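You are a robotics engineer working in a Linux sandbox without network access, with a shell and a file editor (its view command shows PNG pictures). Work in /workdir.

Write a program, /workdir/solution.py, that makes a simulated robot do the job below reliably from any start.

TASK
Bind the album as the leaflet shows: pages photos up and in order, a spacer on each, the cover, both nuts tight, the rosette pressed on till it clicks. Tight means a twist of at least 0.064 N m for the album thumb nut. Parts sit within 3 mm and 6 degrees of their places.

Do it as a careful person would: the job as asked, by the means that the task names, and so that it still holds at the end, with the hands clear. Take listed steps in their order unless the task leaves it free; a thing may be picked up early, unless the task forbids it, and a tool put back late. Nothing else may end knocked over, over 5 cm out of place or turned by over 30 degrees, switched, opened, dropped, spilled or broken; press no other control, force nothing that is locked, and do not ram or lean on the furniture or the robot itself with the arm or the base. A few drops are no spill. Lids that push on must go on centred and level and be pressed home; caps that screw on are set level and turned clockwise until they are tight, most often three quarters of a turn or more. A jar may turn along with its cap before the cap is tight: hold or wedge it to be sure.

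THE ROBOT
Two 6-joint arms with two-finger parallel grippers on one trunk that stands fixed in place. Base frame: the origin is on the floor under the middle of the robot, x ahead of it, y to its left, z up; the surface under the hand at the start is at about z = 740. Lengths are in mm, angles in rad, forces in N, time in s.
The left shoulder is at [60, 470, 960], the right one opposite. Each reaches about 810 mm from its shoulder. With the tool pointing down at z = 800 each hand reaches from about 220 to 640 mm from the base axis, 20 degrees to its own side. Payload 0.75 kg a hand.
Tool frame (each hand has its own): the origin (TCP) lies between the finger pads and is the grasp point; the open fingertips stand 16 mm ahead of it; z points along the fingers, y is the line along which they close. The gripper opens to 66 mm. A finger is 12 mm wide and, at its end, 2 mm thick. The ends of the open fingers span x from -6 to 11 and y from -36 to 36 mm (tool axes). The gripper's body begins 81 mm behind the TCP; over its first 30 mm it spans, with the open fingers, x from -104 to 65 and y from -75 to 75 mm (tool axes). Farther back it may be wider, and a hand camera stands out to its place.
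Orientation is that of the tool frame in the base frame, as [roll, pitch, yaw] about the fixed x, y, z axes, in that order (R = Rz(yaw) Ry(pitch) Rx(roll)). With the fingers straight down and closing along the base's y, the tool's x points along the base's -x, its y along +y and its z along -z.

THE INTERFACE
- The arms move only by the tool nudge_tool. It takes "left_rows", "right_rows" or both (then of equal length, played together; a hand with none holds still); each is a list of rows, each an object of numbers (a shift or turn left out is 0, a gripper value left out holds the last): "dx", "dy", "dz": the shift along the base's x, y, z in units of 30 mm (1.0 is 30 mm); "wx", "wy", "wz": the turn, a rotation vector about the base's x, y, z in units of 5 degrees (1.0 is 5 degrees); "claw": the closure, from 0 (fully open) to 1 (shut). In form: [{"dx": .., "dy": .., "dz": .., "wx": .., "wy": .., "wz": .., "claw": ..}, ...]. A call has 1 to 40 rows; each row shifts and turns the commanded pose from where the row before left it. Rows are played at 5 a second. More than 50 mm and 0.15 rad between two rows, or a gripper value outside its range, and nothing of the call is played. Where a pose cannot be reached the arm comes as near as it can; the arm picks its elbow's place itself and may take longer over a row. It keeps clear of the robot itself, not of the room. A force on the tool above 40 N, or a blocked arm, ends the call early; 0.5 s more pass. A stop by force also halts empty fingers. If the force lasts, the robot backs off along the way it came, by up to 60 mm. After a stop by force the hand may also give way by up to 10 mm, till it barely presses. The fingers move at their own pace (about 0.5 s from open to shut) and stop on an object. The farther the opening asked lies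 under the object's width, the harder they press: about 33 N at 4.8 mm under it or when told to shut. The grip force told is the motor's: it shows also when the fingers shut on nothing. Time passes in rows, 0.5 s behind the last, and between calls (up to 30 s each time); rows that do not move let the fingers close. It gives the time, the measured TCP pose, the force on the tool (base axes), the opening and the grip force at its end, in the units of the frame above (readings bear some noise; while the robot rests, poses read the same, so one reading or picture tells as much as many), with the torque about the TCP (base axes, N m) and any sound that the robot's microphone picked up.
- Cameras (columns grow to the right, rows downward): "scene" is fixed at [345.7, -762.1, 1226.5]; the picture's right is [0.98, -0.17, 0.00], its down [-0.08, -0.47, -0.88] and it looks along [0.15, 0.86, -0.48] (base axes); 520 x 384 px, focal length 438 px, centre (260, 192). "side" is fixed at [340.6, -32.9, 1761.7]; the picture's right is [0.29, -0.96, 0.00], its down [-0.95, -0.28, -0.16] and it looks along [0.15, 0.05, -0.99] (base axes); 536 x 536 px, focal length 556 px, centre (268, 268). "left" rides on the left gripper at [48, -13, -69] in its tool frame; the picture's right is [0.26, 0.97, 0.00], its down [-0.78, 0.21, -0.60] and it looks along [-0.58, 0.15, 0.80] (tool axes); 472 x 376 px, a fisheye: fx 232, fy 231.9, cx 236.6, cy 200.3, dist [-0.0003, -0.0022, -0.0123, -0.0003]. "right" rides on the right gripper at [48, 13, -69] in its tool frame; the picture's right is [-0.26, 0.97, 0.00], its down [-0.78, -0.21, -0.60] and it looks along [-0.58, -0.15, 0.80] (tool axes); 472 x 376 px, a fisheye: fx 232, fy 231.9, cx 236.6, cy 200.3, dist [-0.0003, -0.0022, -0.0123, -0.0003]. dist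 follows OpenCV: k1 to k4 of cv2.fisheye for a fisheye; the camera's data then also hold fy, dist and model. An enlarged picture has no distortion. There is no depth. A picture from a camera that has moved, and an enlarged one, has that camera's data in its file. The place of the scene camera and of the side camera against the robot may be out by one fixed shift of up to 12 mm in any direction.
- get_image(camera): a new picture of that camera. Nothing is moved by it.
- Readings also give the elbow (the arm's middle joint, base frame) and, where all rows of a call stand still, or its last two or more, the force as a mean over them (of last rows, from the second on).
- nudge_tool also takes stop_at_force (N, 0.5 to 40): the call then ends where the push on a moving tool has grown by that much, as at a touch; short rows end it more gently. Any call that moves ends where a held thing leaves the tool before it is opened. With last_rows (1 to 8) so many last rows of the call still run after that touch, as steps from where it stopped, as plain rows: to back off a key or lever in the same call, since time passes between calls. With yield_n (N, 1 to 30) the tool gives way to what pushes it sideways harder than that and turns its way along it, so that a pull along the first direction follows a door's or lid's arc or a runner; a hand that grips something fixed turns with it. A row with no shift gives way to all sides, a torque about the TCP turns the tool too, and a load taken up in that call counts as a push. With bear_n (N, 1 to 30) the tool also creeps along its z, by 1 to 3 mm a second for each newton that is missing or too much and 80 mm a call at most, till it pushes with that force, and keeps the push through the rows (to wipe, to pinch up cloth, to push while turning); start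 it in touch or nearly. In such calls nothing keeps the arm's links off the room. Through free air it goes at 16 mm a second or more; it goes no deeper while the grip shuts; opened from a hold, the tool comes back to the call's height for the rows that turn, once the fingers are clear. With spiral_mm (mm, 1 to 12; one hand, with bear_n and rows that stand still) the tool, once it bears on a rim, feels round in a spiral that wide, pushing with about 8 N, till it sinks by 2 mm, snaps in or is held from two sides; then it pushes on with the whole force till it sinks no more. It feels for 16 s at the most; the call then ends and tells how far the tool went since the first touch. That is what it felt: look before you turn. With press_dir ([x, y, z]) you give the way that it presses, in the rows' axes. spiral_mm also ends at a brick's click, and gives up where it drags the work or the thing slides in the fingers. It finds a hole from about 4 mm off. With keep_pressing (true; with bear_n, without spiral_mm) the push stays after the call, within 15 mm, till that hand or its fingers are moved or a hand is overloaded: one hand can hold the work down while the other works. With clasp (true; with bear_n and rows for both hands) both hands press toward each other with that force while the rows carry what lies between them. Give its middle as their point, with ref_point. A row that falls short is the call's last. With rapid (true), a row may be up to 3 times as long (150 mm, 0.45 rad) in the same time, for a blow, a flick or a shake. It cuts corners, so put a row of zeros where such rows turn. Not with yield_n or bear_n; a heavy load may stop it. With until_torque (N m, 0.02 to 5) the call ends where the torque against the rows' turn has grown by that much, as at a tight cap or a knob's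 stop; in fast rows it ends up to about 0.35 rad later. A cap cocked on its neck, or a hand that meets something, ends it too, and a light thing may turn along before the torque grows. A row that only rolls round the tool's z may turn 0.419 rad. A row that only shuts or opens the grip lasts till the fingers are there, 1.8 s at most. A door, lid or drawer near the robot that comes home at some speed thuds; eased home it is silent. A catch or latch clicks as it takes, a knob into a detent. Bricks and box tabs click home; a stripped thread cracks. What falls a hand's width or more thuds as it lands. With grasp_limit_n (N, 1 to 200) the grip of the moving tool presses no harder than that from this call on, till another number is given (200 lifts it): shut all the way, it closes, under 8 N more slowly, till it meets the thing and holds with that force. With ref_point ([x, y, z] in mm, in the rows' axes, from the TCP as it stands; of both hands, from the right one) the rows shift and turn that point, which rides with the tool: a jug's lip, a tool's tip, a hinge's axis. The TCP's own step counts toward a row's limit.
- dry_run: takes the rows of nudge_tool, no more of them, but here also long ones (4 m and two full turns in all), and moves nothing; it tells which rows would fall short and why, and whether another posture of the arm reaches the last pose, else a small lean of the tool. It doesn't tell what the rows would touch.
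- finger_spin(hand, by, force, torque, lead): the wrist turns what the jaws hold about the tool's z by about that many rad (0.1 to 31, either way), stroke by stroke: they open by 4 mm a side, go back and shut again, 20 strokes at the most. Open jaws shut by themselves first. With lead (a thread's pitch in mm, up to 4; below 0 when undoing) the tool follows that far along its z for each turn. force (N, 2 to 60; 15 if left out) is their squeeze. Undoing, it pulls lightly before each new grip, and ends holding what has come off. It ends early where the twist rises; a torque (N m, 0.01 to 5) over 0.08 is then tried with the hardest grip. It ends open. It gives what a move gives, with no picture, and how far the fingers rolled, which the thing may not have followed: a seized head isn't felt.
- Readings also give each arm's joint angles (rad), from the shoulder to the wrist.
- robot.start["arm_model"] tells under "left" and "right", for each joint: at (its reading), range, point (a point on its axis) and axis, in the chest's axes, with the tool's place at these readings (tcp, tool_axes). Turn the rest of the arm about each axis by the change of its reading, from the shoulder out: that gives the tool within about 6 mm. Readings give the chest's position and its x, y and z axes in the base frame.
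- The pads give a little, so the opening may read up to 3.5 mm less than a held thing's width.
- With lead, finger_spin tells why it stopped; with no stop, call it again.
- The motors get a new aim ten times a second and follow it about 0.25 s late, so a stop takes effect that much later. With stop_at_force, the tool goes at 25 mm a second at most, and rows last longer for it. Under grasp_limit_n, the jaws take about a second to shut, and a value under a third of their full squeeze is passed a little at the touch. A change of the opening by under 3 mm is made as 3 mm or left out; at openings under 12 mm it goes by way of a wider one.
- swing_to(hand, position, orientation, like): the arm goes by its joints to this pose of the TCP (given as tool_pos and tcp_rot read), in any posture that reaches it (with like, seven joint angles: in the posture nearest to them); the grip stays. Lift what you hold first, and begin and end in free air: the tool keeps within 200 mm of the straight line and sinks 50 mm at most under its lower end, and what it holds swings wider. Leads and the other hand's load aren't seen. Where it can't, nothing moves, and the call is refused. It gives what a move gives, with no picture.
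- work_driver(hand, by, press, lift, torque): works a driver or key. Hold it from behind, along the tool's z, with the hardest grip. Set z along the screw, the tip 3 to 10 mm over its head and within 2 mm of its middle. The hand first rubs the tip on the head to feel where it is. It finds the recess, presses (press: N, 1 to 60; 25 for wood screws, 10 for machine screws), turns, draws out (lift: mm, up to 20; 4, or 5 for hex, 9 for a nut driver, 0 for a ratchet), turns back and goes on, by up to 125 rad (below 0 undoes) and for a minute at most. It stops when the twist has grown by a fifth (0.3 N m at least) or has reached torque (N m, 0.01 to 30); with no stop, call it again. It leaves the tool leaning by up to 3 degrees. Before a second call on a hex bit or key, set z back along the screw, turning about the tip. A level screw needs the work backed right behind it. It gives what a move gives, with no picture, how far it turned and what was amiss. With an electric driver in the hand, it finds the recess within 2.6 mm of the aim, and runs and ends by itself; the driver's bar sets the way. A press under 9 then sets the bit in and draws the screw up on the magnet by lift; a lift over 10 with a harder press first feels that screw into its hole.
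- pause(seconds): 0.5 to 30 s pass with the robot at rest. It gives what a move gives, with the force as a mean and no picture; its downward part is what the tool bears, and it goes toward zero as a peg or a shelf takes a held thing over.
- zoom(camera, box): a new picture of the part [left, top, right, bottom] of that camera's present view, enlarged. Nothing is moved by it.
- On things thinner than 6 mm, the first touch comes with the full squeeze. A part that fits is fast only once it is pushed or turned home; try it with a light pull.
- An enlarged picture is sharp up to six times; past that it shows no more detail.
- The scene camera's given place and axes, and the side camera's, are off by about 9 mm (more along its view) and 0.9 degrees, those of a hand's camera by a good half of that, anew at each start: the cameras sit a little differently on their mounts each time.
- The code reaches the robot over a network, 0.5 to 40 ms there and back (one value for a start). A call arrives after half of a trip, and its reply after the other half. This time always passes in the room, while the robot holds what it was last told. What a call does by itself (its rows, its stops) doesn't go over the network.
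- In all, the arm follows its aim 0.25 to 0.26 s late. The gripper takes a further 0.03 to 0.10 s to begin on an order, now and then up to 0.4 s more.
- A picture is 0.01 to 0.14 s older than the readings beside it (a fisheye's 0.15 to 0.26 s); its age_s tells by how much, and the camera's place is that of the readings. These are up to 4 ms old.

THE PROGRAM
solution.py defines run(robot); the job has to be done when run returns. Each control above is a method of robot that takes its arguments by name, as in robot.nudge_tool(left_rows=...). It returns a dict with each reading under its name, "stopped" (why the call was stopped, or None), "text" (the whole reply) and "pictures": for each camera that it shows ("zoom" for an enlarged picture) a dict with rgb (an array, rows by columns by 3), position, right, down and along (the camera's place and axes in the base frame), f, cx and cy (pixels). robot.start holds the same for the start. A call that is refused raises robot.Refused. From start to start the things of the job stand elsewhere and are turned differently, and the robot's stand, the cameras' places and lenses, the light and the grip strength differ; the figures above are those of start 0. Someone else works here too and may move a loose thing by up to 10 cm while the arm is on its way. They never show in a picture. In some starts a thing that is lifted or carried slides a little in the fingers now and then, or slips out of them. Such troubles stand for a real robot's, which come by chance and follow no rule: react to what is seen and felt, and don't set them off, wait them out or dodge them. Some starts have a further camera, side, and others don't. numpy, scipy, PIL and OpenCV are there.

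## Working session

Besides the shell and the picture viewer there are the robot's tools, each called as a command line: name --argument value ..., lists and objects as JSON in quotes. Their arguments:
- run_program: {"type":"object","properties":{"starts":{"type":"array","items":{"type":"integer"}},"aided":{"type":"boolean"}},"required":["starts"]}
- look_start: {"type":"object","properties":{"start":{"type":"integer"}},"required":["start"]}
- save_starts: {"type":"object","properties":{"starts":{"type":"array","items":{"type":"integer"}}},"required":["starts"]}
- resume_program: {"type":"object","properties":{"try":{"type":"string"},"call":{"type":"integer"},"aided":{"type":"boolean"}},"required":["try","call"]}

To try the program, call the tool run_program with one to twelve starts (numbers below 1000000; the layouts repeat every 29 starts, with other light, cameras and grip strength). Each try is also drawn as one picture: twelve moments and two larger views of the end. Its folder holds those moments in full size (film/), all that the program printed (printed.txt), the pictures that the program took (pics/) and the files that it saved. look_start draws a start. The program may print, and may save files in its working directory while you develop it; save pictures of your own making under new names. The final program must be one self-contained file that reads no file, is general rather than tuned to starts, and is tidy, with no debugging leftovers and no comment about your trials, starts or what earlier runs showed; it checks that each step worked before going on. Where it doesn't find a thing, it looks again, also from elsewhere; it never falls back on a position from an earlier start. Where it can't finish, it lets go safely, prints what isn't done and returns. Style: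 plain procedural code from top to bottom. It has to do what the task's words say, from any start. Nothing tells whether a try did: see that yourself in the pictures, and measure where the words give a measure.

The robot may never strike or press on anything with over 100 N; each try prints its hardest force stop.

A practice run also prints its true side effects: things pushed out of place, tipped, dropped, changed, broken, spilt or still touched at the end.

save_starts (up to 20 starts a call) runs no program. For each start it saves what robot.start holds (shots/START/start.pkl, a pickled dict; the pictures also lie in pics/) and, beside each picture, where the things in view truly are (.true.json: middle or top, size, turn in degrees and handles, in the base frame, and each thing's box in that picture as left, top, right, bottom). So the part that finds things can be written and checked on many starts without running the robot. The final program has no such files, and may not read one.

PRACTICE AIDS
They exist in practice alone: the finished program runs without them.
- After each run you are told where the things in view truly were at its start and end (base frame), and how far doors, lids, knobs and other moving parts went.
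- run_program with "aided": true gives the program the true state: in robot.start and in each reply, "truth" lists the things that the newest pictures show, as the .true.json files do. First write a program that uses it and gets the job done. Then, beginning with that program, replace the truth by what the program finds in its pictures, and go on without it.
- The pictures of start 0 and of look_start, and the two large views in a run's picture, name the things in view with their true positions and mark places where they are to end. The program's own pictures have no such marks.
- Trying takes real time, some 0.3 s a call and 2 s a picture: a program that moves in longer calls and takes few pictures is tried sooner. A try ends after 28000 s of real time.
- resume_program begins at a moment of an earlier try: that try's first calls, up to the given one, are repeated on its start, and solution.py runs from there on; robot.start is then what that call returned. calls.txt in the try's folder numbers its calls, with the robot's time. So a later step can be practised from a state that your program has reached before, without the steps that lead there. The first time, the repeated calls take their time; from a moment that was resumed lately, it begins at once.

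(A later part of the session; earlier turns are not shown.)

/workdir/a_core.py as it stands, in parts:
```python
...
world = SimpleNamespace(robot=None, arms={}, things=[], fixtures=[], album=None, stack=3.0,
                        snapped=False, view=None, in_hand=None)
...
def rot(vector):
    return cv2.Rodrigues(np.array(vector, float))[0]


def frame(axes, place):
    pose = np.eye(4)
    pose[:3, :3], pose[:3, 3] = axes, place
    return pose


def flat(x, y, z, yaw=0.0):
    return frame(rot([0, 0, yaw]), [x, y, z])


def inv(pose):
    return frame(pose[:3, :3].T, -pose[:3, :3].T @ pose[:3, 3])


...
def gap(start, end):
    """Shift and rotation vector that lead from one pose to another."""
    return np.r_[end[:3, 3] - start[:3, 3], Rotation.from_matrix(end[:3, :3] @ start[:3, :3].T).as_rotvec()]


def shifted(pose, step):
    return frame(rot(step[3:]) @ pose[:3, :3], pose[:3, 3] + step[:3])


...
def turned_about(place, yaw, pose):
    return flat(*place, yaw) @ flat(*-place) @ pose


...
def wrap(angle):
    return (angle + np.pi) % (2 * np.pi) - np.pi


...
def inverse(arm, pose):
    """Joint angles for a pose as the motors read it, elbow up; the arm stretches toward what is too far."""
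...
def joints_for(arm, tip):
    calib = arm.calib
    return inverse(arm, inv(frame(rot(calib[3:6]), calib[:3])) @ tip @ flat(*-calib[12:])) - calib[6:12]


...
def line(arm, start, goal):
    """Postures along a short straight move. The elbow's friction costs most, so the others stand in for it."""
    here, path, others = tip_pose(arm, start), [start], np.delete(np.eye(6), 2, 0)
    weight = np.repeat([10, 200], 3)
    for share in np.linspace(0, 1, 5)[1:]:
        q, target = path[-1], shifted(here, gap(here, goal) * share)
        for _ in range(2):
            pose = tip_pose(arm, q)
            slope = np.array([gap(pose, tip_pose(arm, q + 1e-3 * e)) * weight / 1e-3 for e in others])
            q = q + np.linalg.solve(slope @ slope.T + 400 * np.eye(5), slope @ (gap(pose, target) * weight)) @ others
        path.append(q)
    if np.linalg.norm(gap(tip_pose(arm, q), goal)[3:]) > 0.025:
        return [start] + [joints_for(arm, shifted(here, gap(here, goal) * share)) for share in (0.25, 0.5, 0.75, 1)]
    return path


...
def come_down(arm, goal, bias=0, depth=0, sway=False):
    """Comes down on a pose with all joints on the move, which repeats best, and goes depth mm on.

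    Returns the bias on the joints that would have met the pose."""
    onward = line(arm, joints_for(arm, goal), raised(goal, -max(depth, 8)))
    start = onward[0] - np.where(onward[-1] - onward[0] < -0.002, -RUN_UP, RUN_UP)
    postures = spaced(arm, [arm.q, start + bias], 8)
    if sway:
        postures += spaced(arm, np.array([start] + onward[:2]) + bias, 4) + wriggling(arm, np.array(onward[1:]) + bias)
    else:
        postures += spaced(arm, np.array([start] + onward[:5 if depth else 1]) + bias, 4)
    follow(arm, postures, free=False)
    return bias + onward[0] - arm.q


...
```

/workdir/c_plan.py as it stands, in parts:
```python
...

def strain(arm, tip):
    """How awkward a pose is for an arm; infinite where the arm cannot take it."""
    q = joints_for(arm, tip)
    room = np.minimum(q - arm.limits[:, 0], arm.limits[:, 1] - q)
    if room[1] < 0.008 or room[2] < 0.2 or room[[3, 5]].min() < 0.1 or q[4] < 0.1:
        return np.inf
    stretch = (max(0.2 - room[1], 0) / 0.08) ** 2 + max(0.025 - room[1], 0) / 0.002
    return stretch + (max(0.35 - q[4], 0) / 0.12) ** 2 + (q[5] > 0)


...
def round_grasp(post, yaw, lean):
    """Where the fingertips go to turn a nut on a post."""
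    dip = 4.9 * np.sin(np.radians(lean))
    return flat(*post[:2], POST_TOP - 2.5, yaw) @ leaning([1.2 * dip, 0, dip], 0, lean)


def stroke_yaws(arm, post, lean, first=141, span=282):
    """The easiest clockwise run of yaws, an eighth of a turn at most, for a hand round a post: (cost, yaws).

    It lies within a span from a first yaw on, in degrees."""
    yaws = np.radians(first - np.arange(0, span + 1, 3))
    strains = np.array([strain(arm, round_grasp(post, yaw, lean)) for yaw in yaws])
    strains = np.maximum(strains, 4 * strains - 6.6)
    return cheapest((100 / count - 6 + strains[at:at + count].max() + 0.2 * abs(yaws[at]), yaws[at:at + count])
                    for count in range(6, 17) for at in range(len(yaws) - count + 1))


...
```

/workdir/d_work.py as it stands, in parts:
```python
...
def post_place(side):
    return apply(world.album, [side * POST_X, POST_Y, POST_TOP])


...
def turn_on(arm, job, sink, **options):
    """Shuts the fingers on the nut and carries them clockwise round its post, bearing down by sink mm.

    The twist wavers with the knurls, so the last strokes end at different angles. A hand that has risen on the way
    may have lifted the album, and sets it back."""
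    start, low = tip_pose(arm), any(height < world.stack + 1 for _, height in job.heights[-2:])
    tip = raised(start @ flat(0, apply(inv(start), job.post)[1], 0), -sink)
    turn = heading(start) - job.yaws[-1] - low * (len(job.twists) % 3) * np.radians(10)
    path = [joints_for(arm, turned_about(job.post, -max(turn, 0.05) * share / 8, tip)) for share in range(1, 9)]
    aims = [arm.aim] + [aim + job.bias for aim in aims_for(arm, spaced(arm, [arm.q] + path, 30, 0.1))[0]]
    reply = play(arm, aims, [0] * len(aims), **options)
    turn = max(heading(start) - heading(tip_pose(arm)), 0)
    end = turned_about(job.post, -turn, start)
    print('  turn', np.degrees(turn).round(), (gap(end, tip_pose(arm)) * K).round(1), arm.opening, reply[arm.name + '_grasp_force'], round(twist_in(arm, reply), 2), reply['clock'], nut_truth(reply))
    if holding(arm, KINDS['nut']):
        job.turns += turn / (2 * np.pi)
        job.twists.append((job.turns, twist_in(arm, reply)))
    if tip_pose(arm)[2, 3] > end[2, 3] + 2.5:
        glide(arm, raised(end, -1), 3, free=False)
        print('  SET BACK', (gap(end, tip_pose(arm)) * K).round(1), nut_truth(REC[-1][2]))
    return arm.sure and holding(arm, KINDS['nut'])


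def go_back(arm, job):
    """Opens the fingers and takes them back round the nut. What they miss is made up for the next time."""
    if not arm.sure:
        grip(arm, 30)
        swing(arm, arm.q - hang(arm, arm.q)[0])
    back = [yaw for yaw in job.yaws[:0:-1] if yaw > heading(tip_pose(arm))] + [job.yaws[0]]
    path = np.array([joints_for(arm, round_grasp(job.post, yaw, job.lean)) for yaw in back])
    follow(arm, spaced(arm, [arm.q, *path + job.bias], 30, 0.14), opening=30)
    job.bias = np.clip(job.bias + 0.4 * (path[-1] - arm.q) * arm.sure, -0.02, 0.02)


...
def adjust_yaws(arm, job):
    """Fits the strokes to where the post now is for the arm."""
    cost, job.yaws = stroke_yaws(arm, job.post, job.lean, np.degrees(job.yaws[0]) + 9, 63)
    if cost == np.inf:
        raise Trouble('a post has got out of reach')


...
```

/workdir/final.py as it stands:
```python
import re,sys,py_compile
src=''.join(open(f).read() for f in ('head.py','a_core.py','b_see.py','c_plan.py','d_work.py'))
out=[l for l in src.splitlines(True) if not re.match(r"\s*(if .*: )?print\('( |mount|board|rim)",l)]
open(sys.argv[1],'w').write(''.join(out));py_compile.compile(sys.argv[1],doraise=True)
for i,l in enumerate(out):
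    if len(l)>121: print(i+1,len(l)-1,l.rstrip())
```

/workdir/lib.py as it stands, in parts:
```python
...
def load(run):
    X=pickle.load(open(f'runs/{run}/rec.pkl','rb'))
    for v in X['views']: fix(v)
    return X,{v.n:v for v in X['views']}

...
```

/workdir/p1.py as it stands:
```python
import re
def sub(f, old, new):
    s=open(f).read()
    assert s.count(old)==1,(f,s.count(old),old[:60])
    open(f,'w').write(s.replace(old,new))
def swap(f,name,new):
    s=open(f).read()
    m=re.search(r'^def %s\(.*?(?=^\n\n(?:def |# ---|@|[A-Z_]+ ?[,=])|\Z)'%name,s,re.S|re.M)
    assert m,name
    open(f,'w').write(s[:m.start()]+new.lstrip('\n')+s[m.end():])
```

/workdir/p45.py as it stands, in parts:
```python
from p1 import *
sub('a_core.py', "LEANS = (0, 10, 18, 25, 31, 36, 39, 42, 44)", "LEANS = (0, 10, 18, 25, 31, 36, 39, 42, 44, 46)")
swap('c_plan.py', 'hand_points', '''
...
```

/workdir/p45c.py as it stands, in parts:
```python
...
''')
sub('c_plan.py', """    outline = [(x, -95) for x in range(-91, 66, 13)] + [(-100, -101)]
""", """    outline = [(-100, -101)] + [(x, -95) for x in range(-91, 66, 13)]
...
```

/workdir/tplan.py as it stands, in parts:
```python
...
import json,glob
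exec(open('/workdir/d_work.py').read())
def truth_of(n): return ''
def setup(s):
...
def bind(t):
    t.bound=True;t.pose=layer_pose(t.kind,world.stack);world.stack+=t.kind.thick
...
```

View /workdir/v/a.png

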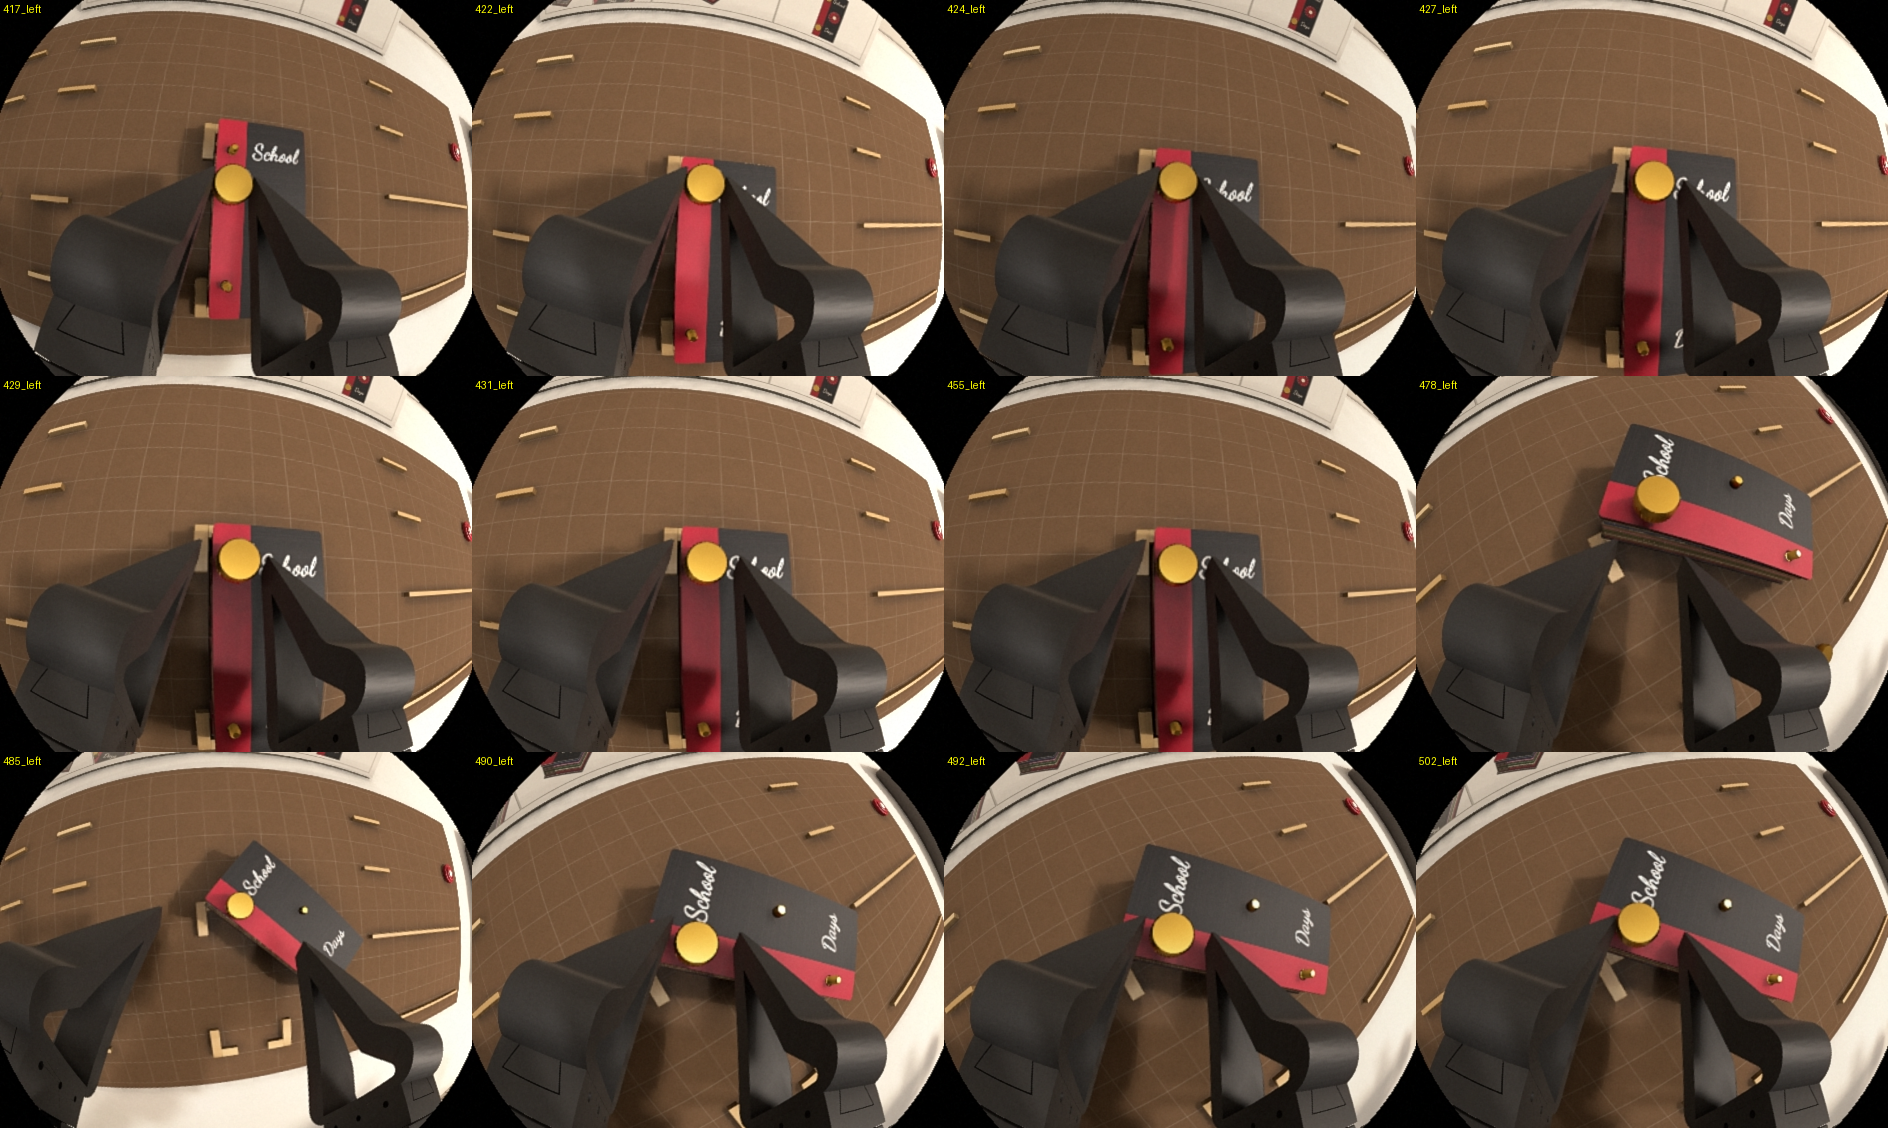

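```bash
cd /workdir && cat > t124.py <<'E'
from tplan import *
for s in (16,0,8,13,2):
    print('layout',s,setup(s))
    for t in world.things[1:12]: bind(t)
    for side in (1,-1):
      for name,arm in world.arms.items():
        post=post_place(side)
        for lean in (25,31,36,39,42,44):
            c,y=stroke_yaws(arm,post,lean)
            if c>12: continue
            yaws=np.arange(45,-91,-3) if name=='left' else np.arange(90,-46,-3)
            st=[strain(arm,round_grasp(post,np.radians(a),lean)) for a in yaws]
            q4=min(joints_for(arm,round_grasp(post,np.radians(a),lean))[4] for a in yaws)
            print(side,name,lean,'cost %.1f'%c,np.degrees(y[[0,-1]]).round(),'minq4 %.2f'%q4,''.join('X' if v==np.inf else str(min(int(v),9)) for v in st))
E
python3 t124.py; python3 - <<'E'
import json,numpy as np
for n in '427 429 431 455 478 490 492 494 496 502'.split():
    J=json.load(open(f'/workdir/runs/053_start219/pics/{n}_left.json')); r=np.array(J['right']); print(n, np.degrees(np.arctan2(r[1],r[0])).round(1), J['position'])
E
```

```text
layout 16 [610.   0.]
1 left 39 cost 8.6 [-12. -33.] minq4 0.51 XXXXXXXXXXXXXXXXX5321000000XXX11111112349XXXXX
1 left 42 cost 6.0 [ -9. -36.] minq4 0.41 XXXXXXXXXXXXXXXX832100000000XX11111111234XXXXX
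1 left 44 cost 5.6 [ -9. -36.] minq4 0.34 XXXXXXXXXXXXXXXX421000000000XX111111112235XXXX
-1 left 25 cost 1.7 [  3. -36.] minq4 0.73 XXXXXXXXXX931100000000000000XXXXX1111111111111
-1 left 31 cost 0.5 [  6. -39.] minq4 0.54 XXXXXXXXX92100000000000000000XXX11111111111111
-1 left 36 cost 0.3 [  6. -39.] minq4 0.38 XXXXXXXXX32000000000000000000XXX11111111111111
-1 left 39 cost 0.4 [  6. -39.] minq4 0.29 XXXXXXXXX31000000000000000000XX111111111111111
-1 left 42 cost 1.0 [ 12. -33.] minq4 0.20 XXXXXXXXX310000000000000000011X221111111111111
-1 left 44 cost 1.1 [ 12. -33.] minq4 0.14 XXXXXXXXX310000000000000000122X332111111111111
-1 right 25 cost 8.7 [39. 18.] minq4 0.87 XX9432211111XXXXX0000011224XXXXXXXXXXXXXXXXXXX
-1 right 31 cost 4.6 [39.  9.] minq4 0.65 4221111111111XXXX0000000000123XXXXXXXXXXXXXXXX
-1 right 36 cost 2.7 [42.  6.] minq4 0.48 2111111111111XXX0000000000000139XXXXXXXXXXXXXX
-1 right 39 cost 2.3 [42.  6.] minq4 0.38 11111111111111XX0000000000000124XXXXXXXXXXXXXX
-1 right 42 cost 2.1 [42.  3.] minq4 0.29 11111111111111XX0000000000000013XXXXXXXXXXXXXX
-1 right 44 cost 2.0 [42.  3.] minq4 0.23 11111111111111XX00000000000000129XXXXXXXXXXXXX
layout 0 [560.  50.]
1 left 25 cost 0.6 [ 15. -30.] minq4 0.69 XXXXXX52100000000000000000XXXXX111111111111111
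1 left 31 cost 0.3 [ 12. -33.] minq4 0.50 XXXXXX310000000000000000000XXX1111111111111111
1 left 36 cost 0.3 [ 12. -33.] minq4 0.35 XXXXX9210000000000000000000XXX1111111111111111
1 left 39 cost 0.4 [ 18. -27.] minq4 0.25 XXXXX92100000000000000000000XX1111111111111111
1 left 42 cost 0.8 [ 18. -27.] minq4 0.16 XXXXX92100000000000000000012X32211111111111111
1 left 44 cost 0.8 [ 21. -24.] minq4 0.10 XXXXXX3100000000000000000123X44321111111111111
-1 left 25 cost 0.3 [  6. -39.] minq4 0.51 00000000000000000000000000000XXX11111111111111
-1 left 31 cost 0.3 [  6. -39.] minq4 0.33 00000000000000000000000000000XXX11111111111111
-1 left 36 cost 0.3 [ 21. -24.] minq4 0.18 000000000000000000000000000111X221111111111111
-1 left 39 cost 0.3 [ 24. -21.] minq4 0.09 100000000000000000000000001234X543211111111111
-1 left 42 cost 0.3 [ 24. -21.] minq4 0.01 2100000000000000000000000113XXXXX3211111111111
-1 left 44 cost 0.3 [ 24. -21.] minq4 0.05 31000000000000000000000000124XXX43211111111111
-1 right 31 cost 6.1 [45. 18.] minq4 0.68 32111111111XXXX000000001137XXXXXXXXXXXXXXXXXXX
-1 right 36 cost 3.6 [48. 15.] minq4 0.51 11111111111XXX00000000000123XXXXXXXXXXXXXXXXXX
-1 right 39 cost 3.1 [48. 15.] minq4 0.41 11111111111XXX000000000000124XXXXXXXXXXXXXXXXX
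-1 right 42 cost 2.8 [48. 12.] minq4 0.31 111111111111XX000000000000013XXXXXXXXXXXXXXXXX
-1 right 44 cost 2.6 [48. 12.] minq4 0.25 111111111111XX0000000000000129XXXXXXXXXXXXXXXX
layout 8 [560. 100.]
1 left 25 cost 0.3 [ 18. -27.] minq4 0.59 1000000000000000000000000XXXX11111111111111111
1 left 31 cost 0.3 [ 15. -30.] minq4 0.41 20000000000000000000000000XXX11111111111111111
1 left 36 cost 0.3 [ 24. -21.] minq4 0.26 21000000000000000000000000XX111111111111111111
1 left 39 cost 0.4 [ 30. -15.] minq4 0.17 310000000000000000000000112X322111111111111111
1 left 42 cost 0.4 [ 30. -15.] minq4 0.08 42000000000000000000000123XXX43211111111111111
1 left 44 cost 0.4 [ 30. -15.] minq4 0.02 9210000000000000000000012XXXX53211111111111111
-1 left 25 cost 0.3 [ 12. -33.] minq4 0.42 000000000000000000000000000XXXX111111111111111
-1 left 31 cost 0.3 [ 21. -24.] minq4 0.25 0000000000000000000000000000XX1111111111111111
-1 left 36 cost 0.3 [ 27. -18.] minq4 0.10 00000000000000000000000011234X4332111111111111
-1 left 39 cost 0.4 [ 27. -18.] minq4 0.02 000000000000000000000000123XXXX532111111111111
-1 left 42 cost 0.3 [ 27. -18.] minq4 0.08 0000000000000000000000001234XXX432111111111111
-1 left 44 cost 0.3 [ 27. -18.] minq4 0.14 00000000000000000000000001223X3321111111111111
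-1 right 44 cost 11.9 [51. 33.] minq4 0.42 XX843221111XX000011238XXXXXXXXXXXXXXXXXXXXXXXX
layout 13 [560. -50.]
1 left 36 cost 10.3 [-21. -39.] minq4 0.60 XXXXXXXXXXXXXXXXXXXX421100000XXXX111122346XXXX
1 left 39 cost 8.1 [-18. -39.] minq4 0.50 XXXXXXXXXXXXXXXXXXX3210000000XXX11111112235XXX
1 left 42 cost 5.5 [-15. -42.] minq4 0.40 XXXXXXXXXXXXXXXXXX321000000000XX111111112236XX
1 left 44 cost 5.1 [-12. -42.] minq4 0.33 XXXXXXXXXXXXXXXXX9311000000000XX111111111234XX
1 right 25 cost 4.5 [33.  3.] minq4 0.80 64221111111111XXXXX00000000001239XXXXXXXXXXXXX
1 right 31 cost 2.1 [36. -3.] minq4 0.59 211111111111111XXX00000000000000139XXXXXXXXXXX
1 right 36 cost 1.5 [36. -3.] minq4 0.43 111111111111111XXX00000000000000013XXXXXXXXXXX
1 right 39 cost 1.3 [36. -6.] minq4 0.34 111111111111111XXX000000000000000124XXXXXXXXXX
1 right 42 cost 1.1 [39. -6.] minq4 0.24 1111111111111111X0000000000000000124XXXXXXXXXX
1 right 44 cost 1.7 [36. -9.] minq4 0.18 1111111111111122X1100000000000000023XXXXXXXXXX
-1 left 25 cost 2.2 [ -3. -42.] minq4 0.75 XXXXXXXXXXXXX93110000000000000XXXXX11111111111
-1 left 31 cost 0.8 [  0. -45.] minq4 0.55 XXXXXXXXXXXX4210000000000000000XXX111111111111
-1 left 36 cost 0.4 [  0. -45.] minq4 0.39 XXXXXXXXXXXX3100000000000000000XXX111111111111
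-1 left 39 cost 0.4 [  0. -45.] minq4 0.30 XXXXXXXXXXX92100000000000000000XXX111111111111
-1 left 42 cost 0.8 [  3. -42.] minq4 0.21 XXXXXXXXXXX721000000000000000001X2111111111111
-1 left 44 cost 1.3 [  3. -39.] minq4 0.15 XXXXXXXXXXX621000000000000000112X3221111111111
-1 right 25 cost 0.3 [ 24. -21.] minq4 0.59 1111111111111XXXX000000000000000000000000127XX
-1 right 31 cost 0.3 [ 24. -21.] minq4 0.41 1111111111111XXX000000000000000000000000023XXX
-1 right 36 cost 0.3 [ 24. -21.] minq4 0.26 11111111111111XX000000000000000000000000129XXX
-1 right 39 cost 0.3 [ 24. -21.] minq4 0.17 11111111111223X211000000000000000000000013XXXX
-1 right 42 cost 0.3 [ 24. -21.] minq4 0.08 1111111111234XXX32100000000000000000000024XXXX
-1 right 44 cost 0.4 [ 24. -21.] minq4 0.02 1111111111235XXXX3100000000000000000000126XXXX
layout 2 [560.   0.]
1 left 25 cost 6.4 [ -6. -33.] minq4 0.83 XXXXXXXXXXXXXXX832100000000XXXXX111111112235XX
1 left 31 cost 3.0 [ -3. -36.] minq4 0.62 XXXXXXXXXXXXX421000000000000XXXX11111111111124
1 left 36 cost 2.1 [  0. -36.] minq4 0.45 XXXXXXXXXXXX3210000000000000XXX111111111111112
1 left 39 cost 1.4 [  3. -39.] minq4 0.36 XXXXXXXXXXX921000000000000000XX111111111111112
1 left 42 cost 1.2 [  3. -39.] minq4 0.27 XXXXXXXXXXX421000000000000000XX111111111111111
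1 left 44 cost 1.5 [  6. -39.] minq4 0.20 XXXXXXXXXXX421000000000000001X2211111111111111
1 right 36 cost 7.0 [39. 15.] minq4 0.57 XXX43211111111XXX00000001124XXXXXXXXXXXXXXXXXX
1 right 39 cost 5.7 [39. 12.] minq4 0.47 XX432111111111XXX000000000124XXXXXXXXXXXXXXXXX
1 right 42 cost 5.0 [39.  9.] minq4 0.37 X5321111111111XXX0000000000137XXXXXXXXXXXXXXXX
1 right 44 cost 3.9 [42.  9.] minq4 0.30 X4321111111111XX00000000000124XXXXXXXXXXXXXXXX
-1 left 25 cost 0.3 [  6. -39.] minq4 0.61 XXXX4210000000000000000000000XXXXX111111111111
-1 left 31 cost 0.3 [  3. -42.] minq4 0.43 XXXX92100000000000000000000000XXX1111111111111
-1 left 36 cost 0.3 [  9. -36.] minq4 0.28 XXXXX3100000000000000000000000XX11111111111111
-1 left 39 cost 0.3 [ 15. -30.] minq4 0.19 XXXXX31000000000000000000000011X22111111111111
-1 left 42 cost 0.3 [ 18. -27.] minq4 0.10 XXXXX42100000000000000000001233X44321111111111
-1 left 44 cost 0.3 [ 18. -27.] minq4 0.04 XXXXX9210000000000000000000124XXX5321111111111
-1 right 25 cost 1.2 [42.  0.] minq4 0.72 11111111111XXXXX0000000000000000139XXXXXXXXXXX
-1 right 31 cost 0.4 [45.  0.] minq4 0.52 111111111111XXX000000000000000000139XXXXXXXXXX
-1 right 36 cost 0.4 [45.  0.] minq4 0.37 111111111111XXX000000000000000000124XXXXXXXXXX
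-1 right 39 cost 0.5 [42. -3.] minq4 0.28 1111111111111XX000000000000000000024XXXXXXXXXX
-1 right 42 cost 0.8 [39. -6.] minq4 0.18 1111111111122X1100000000000000000024XXXXXXXXXX
-1 right 44 cost 1.1 [36. -6.] minq4 0.12 1111111111234X3210000000000000000024XXXXXXXXXX
427 -90.4 [576.2, 35.2, 876.4]
429 -93.0 [578.6, 35.7, 871.7]
431 -93.6 [578.9, 34.6, 874.6]
455 -93.6 [579.2, 34.6, 876.1]
478 -125.0 [585.8, 41.5, 862.7]
490 -125.0 [605.5, 24.8, 872.5]
492 -124.8 [602.9, 28.1, 872.3]
494 -125.0 [602.3, 28.3, 872.0]
496 -124.9 [604.3, 30.7, 872.5]
502 -124.8 [606.7, 32.4, 872.6]
```

```bash
cd /workdir && grep -n "joints_for\|stroke_yaws" a_core.py b_see.py c_plan.py d_work.py | cut -c1-170
cat > t125.py <<'E'
from tplan import *
for s in (16,13):
  setup(s)
  for t in world.things[1:12]: bind(t)
  arm=world.arms['left']
  for lean in (39,42):
    for d in (0,3,6,9,12):
      for off in (-0.04,0,0.04):
        arm.calib[11]=off
        post=post_place(1); c0,y0=stroke_yaws(arm,post,lean)
        arm.q=joints_for(arm,round_grasp(post,y0[0],lean))
        job=SimpleNamespace(post=post+[d*.75,-d*.66,0],lean=lean,yaws=y0)
        try:
            for _ in range(3): adjust_yaws(arm,job)
            q=joints_for(arm,round_grasp(job.post,job.yaws[-1],lean))
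            print(s,lean,d,off,np.degrees(y0[[0,-1]]).round(),'->',np.degrees(job.yaws[[0,-1]]).round(),'FLIP' if abs(q[5]-arm.q[5])>3 else '')
        except Trouble as e: print(s,lean,d,off,e)
E
python3 t125.py | grep -c FLIP
cat > p46.py <<'E'
from p1 import *
swap('a_core.py','joints_for','''
def joints_for(arm, tip, near=0):
    """Joint angles for a pose of the fingertips, within half a turn of those near: no joint unwinds between them."""
    calib = arm.calib
    q = inverse(arm, inv(frame(rot(calib[3:6]), calib[:3])) @ tip @ flat(*-calib[12:])) - calib[6:12]
    return near + wrap(q - near)
''')
sub('a_core.py','''        return [start] + [joints_for(arm, shifted(here, gap(here, goal) * share)) for share in (0.25, 0.5, 0.75, 1)]
''','''        return [start] + [joints_for(arm, shifted(here, gap(here, goal) * step / 4), start) for step in range(1, 5)]
''')
sub('a_core.py','onward = line(arm, joints_for(arm, goal), raised','onward = line(arm, joints_for(arm, goal, arm.q), raised')
sub('c_plan.py','''def strain(arm, tip):''','''def strain(arm, tip, near=0):''')
sub('c_plan.py','''    q = joints_for(arm, tip)
    room =''','''    q = joints_for(arm, tip, near)
    room =''')
sub('c_plan.py','def stroke_yaws(arm, post, lean, first=141, span=282):','def stroke_yaws(arm, post, lean, first=141, span=282, near=0):')
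sub('c_plan.py','strain(arm, round_grasp(post, yaw, lean)) for yaw','strain(arm, round_grasp(post, yaw, lean), near) for yaw')
sub('d_work.py','''    path = [joints_for(arm, turned_about(job.post, -max(turn, 0.05) * share / 8, tip)) for share in range(1, 9)]
''','''    path = [joints_for(arm, turned_about(job.post, -max(turn, 0.05) * step / 8, tip), arm.q) for step in range(1, 9)]
''')
sub('d_work.py','joints_for(arm, round_grasp(job.post, yaw, job.lean)) for yaw in back','joints_for(arm, round_grasp(job.post, yaw, job.lean), arm.q) for yaw in back')
sub('d_work.py','''    """Fits the strokes to where the post now is for the arm."""
    cost, job.yaws = stroke_yaws(arm, job.post, job.lean, np.degrees(job.yaws[0]) + 9, 63)''','''    """Fits the strokes to where the post now is, on this side of the end of the wrist's range."""
    cost, job.yaws = stroke_yaws(arm, job.post, job.lean, np.degrees(job.yaws[0]) + 9, 63, arm.q)''')
E
python3 p46.py; python3 t125.py
```

```text
a_core.py:134:def joints_for(arm, tip):
a_core.py:269:        return [start] + [joints_for(arm, shifted(here, gap(here, goal) * share)) for share in (0.25, 0.5, 0.75, 1)]
a_core.py:294:    onward = line(arm, joints_for(arm, goal), raised(goal, -max(depth, 8)))
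a_core.py:321:    here, end = tip_pose(arm), joints_for(arm, goal)
a_core.py:606:        swing(arm, joints_for(arm, leaning([x, arm.side * y, 110], 0, 30)))
a_core.py:615:        swing(arm, joints_for(arm, leaning([x, arm.side * y, 190], 0, 33)))
c_plan.py:70:    q = joints_for(arm, tip)
c_plan.py:102:def stroke_yaws(arm, post, lean, first=141, span=282):
d_work.py:529:    path = [joints_for(arm, turned_about(job.post, -max(turn, 0.05) * share / 8, tip)) for share in range(1, 9)]
d_work.py:550:    path = np.array([joints_for(arm, round_grasp(job.post, yaw, job.lean)) for yaw in back])
d_work.py:581:    cost, job.yaws = stroke_yaws(arm, job.post, job.lean, np.degrees(job.yaws[0]) + 9, 63)
d_work.py:645:            arm = fetch(thing, lambda arm, hold: 2 * stroke_yaws(arm, post, hold.lean)[0])
d_work.py:647:                                  yaws=stroke_yaws(arm, post, arm.hold.lean)[1], heights=[], twists=[], bias=0)
0
16 39 0 -0.04 [-12. -36.] -> [-12. -36.] 
16 39 0 0 [-12. -33.] -> [-12. -33.] 
16 39 0 0.04 [-12. -33.] -> [-12. -33.] 
16 39 3 -0.04 [-12. -36.] -> [-15. -36.] 
16 39 3 0 [-12. -33.] -> [-15. -33.] 
16 39 3 0.04 [-12. -33.] -> [-15. -33.] 
16 39 6 -0.04 [-12. -36.] -> [-18. -36.] 
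16 39 6 0 [-12. -33.] -> [-15. -33.] 
16 39 6 0.04 [-12. -33.] -> [-15. -33.] 
16 39 9 -0.04 [-12. -36.] -> [-18. -36.] 
16 39 9 0 [-12. -33.] -> [-18. -33.] 
16 39 9 0.04 [-12. -33.] -> [-18. -33.] 
16 39 12 -0.04 [-12. -36.] -> [-21. -36.] 
16 39 12 0 [-12. -33.] -> [-18. -33.] 
16 39 12 0.04 [-12. -33.] -> [-18. -33.] 
16 42 0 -0.04 [ -9. -36.] -> [ -9. -36.] 
16 42 0 0 [ -9. -36.] -> [ -9. -36.] 
16 42 0 0.04 [ -9. -33.] -> [ -9. -33.] 
16 42 3 -0.04 [ -9. -36.] -> [-12. -36.] 
16 42 3 0 [ -9. -36.] -> [-12. -36.] 
16 42 3 0.04 [ -9. -33.] -> [-12. -33.] 
16 42 6 -0.04 [ -9. -36.] -> [-12. -36.] 
16 42 6 0 [ -9. -36.] -> [-12. -36.] 
16 42 6 0.04 [ -9. -33.] -> [-12. -33.] 
16 42 9 -0.04 [ -9. -36.] -> [-15. -36.] 
16 42 9 0 [ -9. -36.] -> [-15. -33.] 
16 42 9 0.04 [ -9. -33.] -> [-15. -33.] 
16 42 12 -0.04 [ -9. -36.] -> [-18. -36.] 
16 42 12 0 [ -9. -36.] -> [-18. -33.] 
16 42 12 0.04 [ -9. -33.] -> [-18. -33.] 
13 39 0 -0.04 [-18. -42.] -> [-18. -42.] 
13 39 0 0 [-18. -39.] -> [-18. -39.] 
13 39 0 0.04 [-18. -39.] -> [-18. -39.] 
13 39 3 -0.04 [-18. -42.] -> [-18. -42.] 
13 39 3 0 [-18. -39.] -> [-18. -39.] 
13 39 3 0.04 [-18. -39.] -> [-18. -39.] 
13 39 6 -0.04 [-18. -42.] -> [-21. -42.] 
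13 39 6 0 [-18. -39.] -> [-21. -39.] 
13 39 6 0.04 [-18. -39.] -> [-21. -39.] 
13 39 9 -0.04 [-18. -42.] -> [-21. -39.] 
13 39 9 0 [-18. -39.] -> [-21. -39.] 
13 39 9 0.04 [-18. -39.] -> [-21. -39.] 
13 39 12 -0.04 [-18. -42.] -> [-24. -39.] 
13 39 12 0 [-18. -39.] -> [-24. -39.] 
13 39 12 0.04 [-18. -39.] -> [-24. -39.] 
13 42 0 -0.04 [-15. -42.] -> [-15. -42.] 
13 42 0 0 [-15. -42.] -> [-15. -42.] 
13 42 0 0.04 [-15. -39.] -> [-15. -39.] 
13 42 3 -0.04 [-15. -42.] -> [-15. -42.] 
13 42 3 0 [-15. -42.] -> [-15. -42.] 
13 42 3 0.04 [-15. -39.] -> [-15. -39.] 
13 42 6 -0.04 [-15. -42.] -> [-18. -42.] 
13 42 6 0 [-15. -42.] -> [-18. -39.] 
13 42 6 0.04 [-15. -39.] -> [-18. -39.] 
13 42 9 -0.04 [-15. -42.] -> [-21. -42.] 
13 42 9 0 [-15. -42.] -> [-18. -39.] 
13 42 9 0.04 [-15. -39.] -> [-18. -39.] 
13 42 12 -0.04 [-15. -42.] -> [-21. -42.] 
13 42 12 0 [-15. -42.] -> [-21. -39.] 
13 42 12 0.04 [-15. -39.] -> [-21. -39.] 
```

```bash
cd /workdir && ls | head -300 | tr '\n' ' ' && md5sum solution.py final_v45.py && wc -l a_core.py b_see.py c_plan.py d_work.py solution.py && cat p46.py
```

```text
NOTES.md __pycache__ a_core.py a_core_v1.py a_core_v37.py a_core_v39.py a_core_v4.py a_core_v41.py a_core_v44.py a_core_v45.py a_core_v5.py arms.pkl b_see.py b_see_v3.py b_see_v37.py b_see_v39.py b_see_v4.py b_see_v41.py b_see_v44.py b_see_v45.py b_see_v5.py base0.py build.sh c_plan.py c_plan_v37.py c_plan_v39.py c_plan_v4.py c_plan_v41.py c_plan_v44.py c_plan_v45.py c_plan_v5.py c_plan_v6.py d_work.py d_work_v1.py d_work_v2.py d_work_v3.py d_work_v37.py d_work_v39.py d_work_v4.py d_work_v41.py d_work_v44.py d_work_v45.py d_work_v5.py d_work_v6.py dbg.py ds e1.py e10.py e11.py e12.py e13.py e2.py e3.py e4.py e5.py e6.py e7.py e8.py e9.py exp.py exp0.py final.py final_v44.py final_v45.py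 head.py jj.py kin.py lib.py lint.py m.py m121.png mont.py p1.py p2.py p3.py p4.py p45.py p45b.py p45c.py p46.py p5.py p6.py pics plans_new.txt plans_old.txt plot.py res.py rr.py runs shots sol_keep.py solution.py st.py start0 summ.py t1.py t10.py t100.py t101.py t102.py t103.py t104.py t105.py t106.py t107.py t108.py t11.py t12.py t120.py t121.py t122.py t123.py t124.py t125.py t13.py t14.py t15.py t16.py t17.py t18.py t19.pkl t19.py t2.py t20.py t21.py t22.py t23.py t24.py t25.py t26.py t27.py t28.py t29.py t3.pkl t3.py t30.py t31.py t32.py t33.py t34.py t35.py t36.py t37.py t38.py t39.py t4.py t40.py t41.py t42.py t43.py t44.py t45.py t46.py t47.py t48.py t49.pkl t49.py t5.py t50.py t51.py t52.py t53.py t54.py t55.py t56.py t57.py t58.py t59.py t6.py t60.py t61.py t62.py t63.py t64.py t64b.py t65.py t66.py t67.py t68.py t69.py t7.py t70.py t71.py t72.py t73.py t74.py t75.py t76.py t77.py t78.py t79.py t8.py t80.py t81.py t82.py t83.py t84.py t85.py t9.py t90.py t91.py t92.py t93.py t94.py t95.py t96.py t97.py t98.py t99.py tplan.py v vis0.py vis1.py vv.py 98299074b775b960da6f6695be16faff  solution.py
98299074b775b960da6f6695be16faff  final_v45.py
   621 a_core.py
   257 b_see.py
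   273 c_plan.py
   806 d_work.py
  1923 solution.py
  3880 total
from p1 import *
swap('a_core.py','joints_for','''
def joints_for(arm, tip, near=0):
    """Joint angles for a pose of the fingertips, within half a turn of those near: no joint unwinds between them."""
    calib = arm.calib
    q = inverse(arm, inv(frame(rot(calib[3:6]), calib[:3])) @ tip @ flat(*-calib[12:])) - calib[6:12]
    return near + wrap(q - near)
''')
sub('a_core.py','''        return [start] + [joints_for(arm, shifted(here, gap(here, goal) * share)) for share in (0.25, 0.5, 0.75, 1)]
''','''        return [start] + [joints_for(arm, shifted(here, gap(here, goal) * step / 4), start) for step in range(1, 5)]
''')
sub('a_core.py','onward = line(arm, joints_for(arm, goal), raised','onward = line(arm, joints_for(arm, goal, arm.q), raised')
sub('c_plan.py','''def strain(arm, tip):''','''def strain(arm, tip, near=0):''')
sub('c_plan.py','''    q = joints_for(arm, tip)
    room =''','''    q = joints_for(arm, tip, near)
    room =''')
sub('c_plan.py','def stroke_yaws(arm, post, lean, first=141, span=282):','def stroke_yaws(arm, post, lean, first=141, span=282, near=0):')
sub('c_plan.py','strain(arm, round_grasp(post, yaw, lean)) for yaw','strain(arm, round_grasp(post, yaw, lean), near) for yaw')
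sub('d_work.py','''    path = [joints_for(arm, turned_about(job.post, -max(turn, 0.05) * share / 8, tip)) for share in range(1, 9)]
''','''    path = [joints_for(arm, turned_about(job.post, -max(turn, 0.05) * step / 8, tip), arm.q) for step in range(1, 9)]
''')
sub('d_work.py','joints_for(arm, round_grasp(job.post, yaw, job.lean)) for yaw in back','joints_for(arm, round_grasp(job.post, yaw, job.lean), arm.q) for yaw in back')
sub('d_work.py','''    """Fits the strokes to where the post now is for the arm."""
    cost, job.yaws = stroke_yaws(arm, job.post, job.lean, np.degrees(job.yaws[0]) + 9, 63)''','''    """Fits the strokes to where the post now is, on this side of the end of the wrist's range."""
    cost, job.yaws = stroke_yaws(arm, job.post, job.lean, np.degrees(job.yaws[0]) + 9, 63, arm.q)''')
```

```bash
cd /workdir && python3 final.py solution.py && python3 lint.py solution.py; awk 'length>120' solution.py; wc -l solution.py; diff final_v45.py solution.py; timeout 550 python3 t70.py 16 | tail -20
```

```text
unused top []
bring_in unused ['hold'] undefined []
unused attrs set()
1925 solution.py
140c140,141
< def joints_for(arm, tip):
---
> def joints_for(arm, tip, near=0):
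>     """Joint angles for a pose of the fingertips, within half a turn of those near: no joint unwinds between them."""
142c143,144
<     return inverse(arm, inv(frame(rot(calib[3:6]), calib[:3])) @ tip @ flat(*-calib[12:])) - calib[6:12]
---
>     q = inverse(arm, inv(frame(rot(calib[3:6]), calib[:3])) @ tip @ flat(*-calib[12:])) - calib[6:12]
>     return near + wrap(q - near)
274c276
<         return [start] + [joints_for(arm, shifted(here, gap(here, goal) * share)) for share in (0.25, 0.5, 0.75, 1)]
---
>         return [start] + [joints_for(arm, shifted(here, gap(here, goal) * step / 4), start) for step in range(1, 5)]
299c301
<     onward = line(arm, joints_for(arm, goal), raised(goal, -max(depth, 8)))
---
>     onward = line(arm, joints_for(arm, goal, arm.q), raised(goal, -max(depth, 8)))
943c945
< def strain(arm, tip):
---
> def strain(arm, tip, near=0):
945c947
<     q = joints_for(arm, tip)
---
>     q = joints_for(arm, tip, near)
977c979
< def stroke_yaws(arm, post, lean, first=141, span=282):
---
> def stroke_yaws(arm, post, lean, first=141, span=282, near=0):
982c984
<     strains = np.array([strain(arm, round_grasp(post, yaw, lean)) for yaw in yaws])
---
>     strains = np.array([strain(arm, round_grasp(post, yaw, lean), near) for yaw in yaws])
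1657c1659
<     path = [joints_for(arm, turned_about(job.post, -max(turn, 0.05) * share / 8, tip)) for share in range(1, 9)]
---
>     path = [joints_for(arm, turned_about(job.post, -max(turn, 0.05) * step / 8, tip), arm.q) for step in range(1, 9)]
1676c1678
<     path = np.array([joints_for(arm, round_grasp(job.post, yaw, job.lean)) for yaw in back])
---
>     path = np.array([joints_for(arm, round_grasp(job.post, yaw, job.lean), arm.q) for yaw in back])
1704,1705c1706,1707
<     """Fits the strokes to where the post now is for the arm."""
<     cost, job.yaws = stroke_yaws(arm, job.post, job.lean, np.degrees(job.yaws[0]) + 9, 63)
---
>     """Fits the strokes to where the post now is, on this side of the end of the wrist's range."""
>     cost, job.yaws = stroke_yaws(arm, job.post, job.lean, np.degrees(job.yaws[0]) + 9, 63, arm.q)
  SET BACK [-0.   0.  -1.  -5.8 -5.1 -1.9] 
  nut 1 [0. 0.] 31.0 strayed [0. 0.] [  6. -39.] [0. 0. 0. 0. 0. 0.] 
  tight? 8.87 -0.0 31.0 0.0
   back [-0.1 -0.1 -0. ]  turn 25.0 [ 0.9  0.4  4.7 -7.8 -4.  -4.5] 17 33 -0.0 0 
  SET BACK [-0.   0.  -1.  -5.8 -4.8 -2.9] 
   back [-0.1 -0.1 -0. ]  turn 45.0 [ 1.1  0.6  4.9 -7.7 -6.  -1.7] 17 33 -0.0 0 
  SET BACK [-0.   0.  -1.  -5.5 -5.3 -0.7] 
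   back [-0.1 -0.1 -0. ]  turn 35.0 [ 1.   0.5  4.8 -7.8 -4.9 -3.3] 17 33 -0.0 0 
  SET BACK [-0.   0.  -1.  -5.8 -5.1 -1.9] 
  nut 1 [0. 0.] 31.0 strayed [0. 0.] [  6. -39.] [0. 0. 0. 0. 0. 0.] 
  tight? 9.16 -0.0 31.0 0.0
ROWS namespace(rows=7133, calls=728)
  plan rosette 0.1 right [31, 0, 0, -1.5] 0.0 None hind 0.0
  pick rosette [ 0.   0.  -0.  -0.9  3.3 -0.6] [ 0.   0.  -0.  -0.9  3.3 -0.6] 29.0
  stud 0.9 [0. 0. 5.]
  above [ 0.   0.1 14.   0.   0.   0. ]
  above [ 0.   0.1 11.   0.   0.   0. ]
  in [-0.  -0.  -6.  -1.   1.  -0.2]
  touch [ 0.   0.  -1.  -1.   1.  -0.2]
  press 8 [0, 0, 0] [ -9.1  -5.1 -22.  -19.3  47.9  -9.5] 
```

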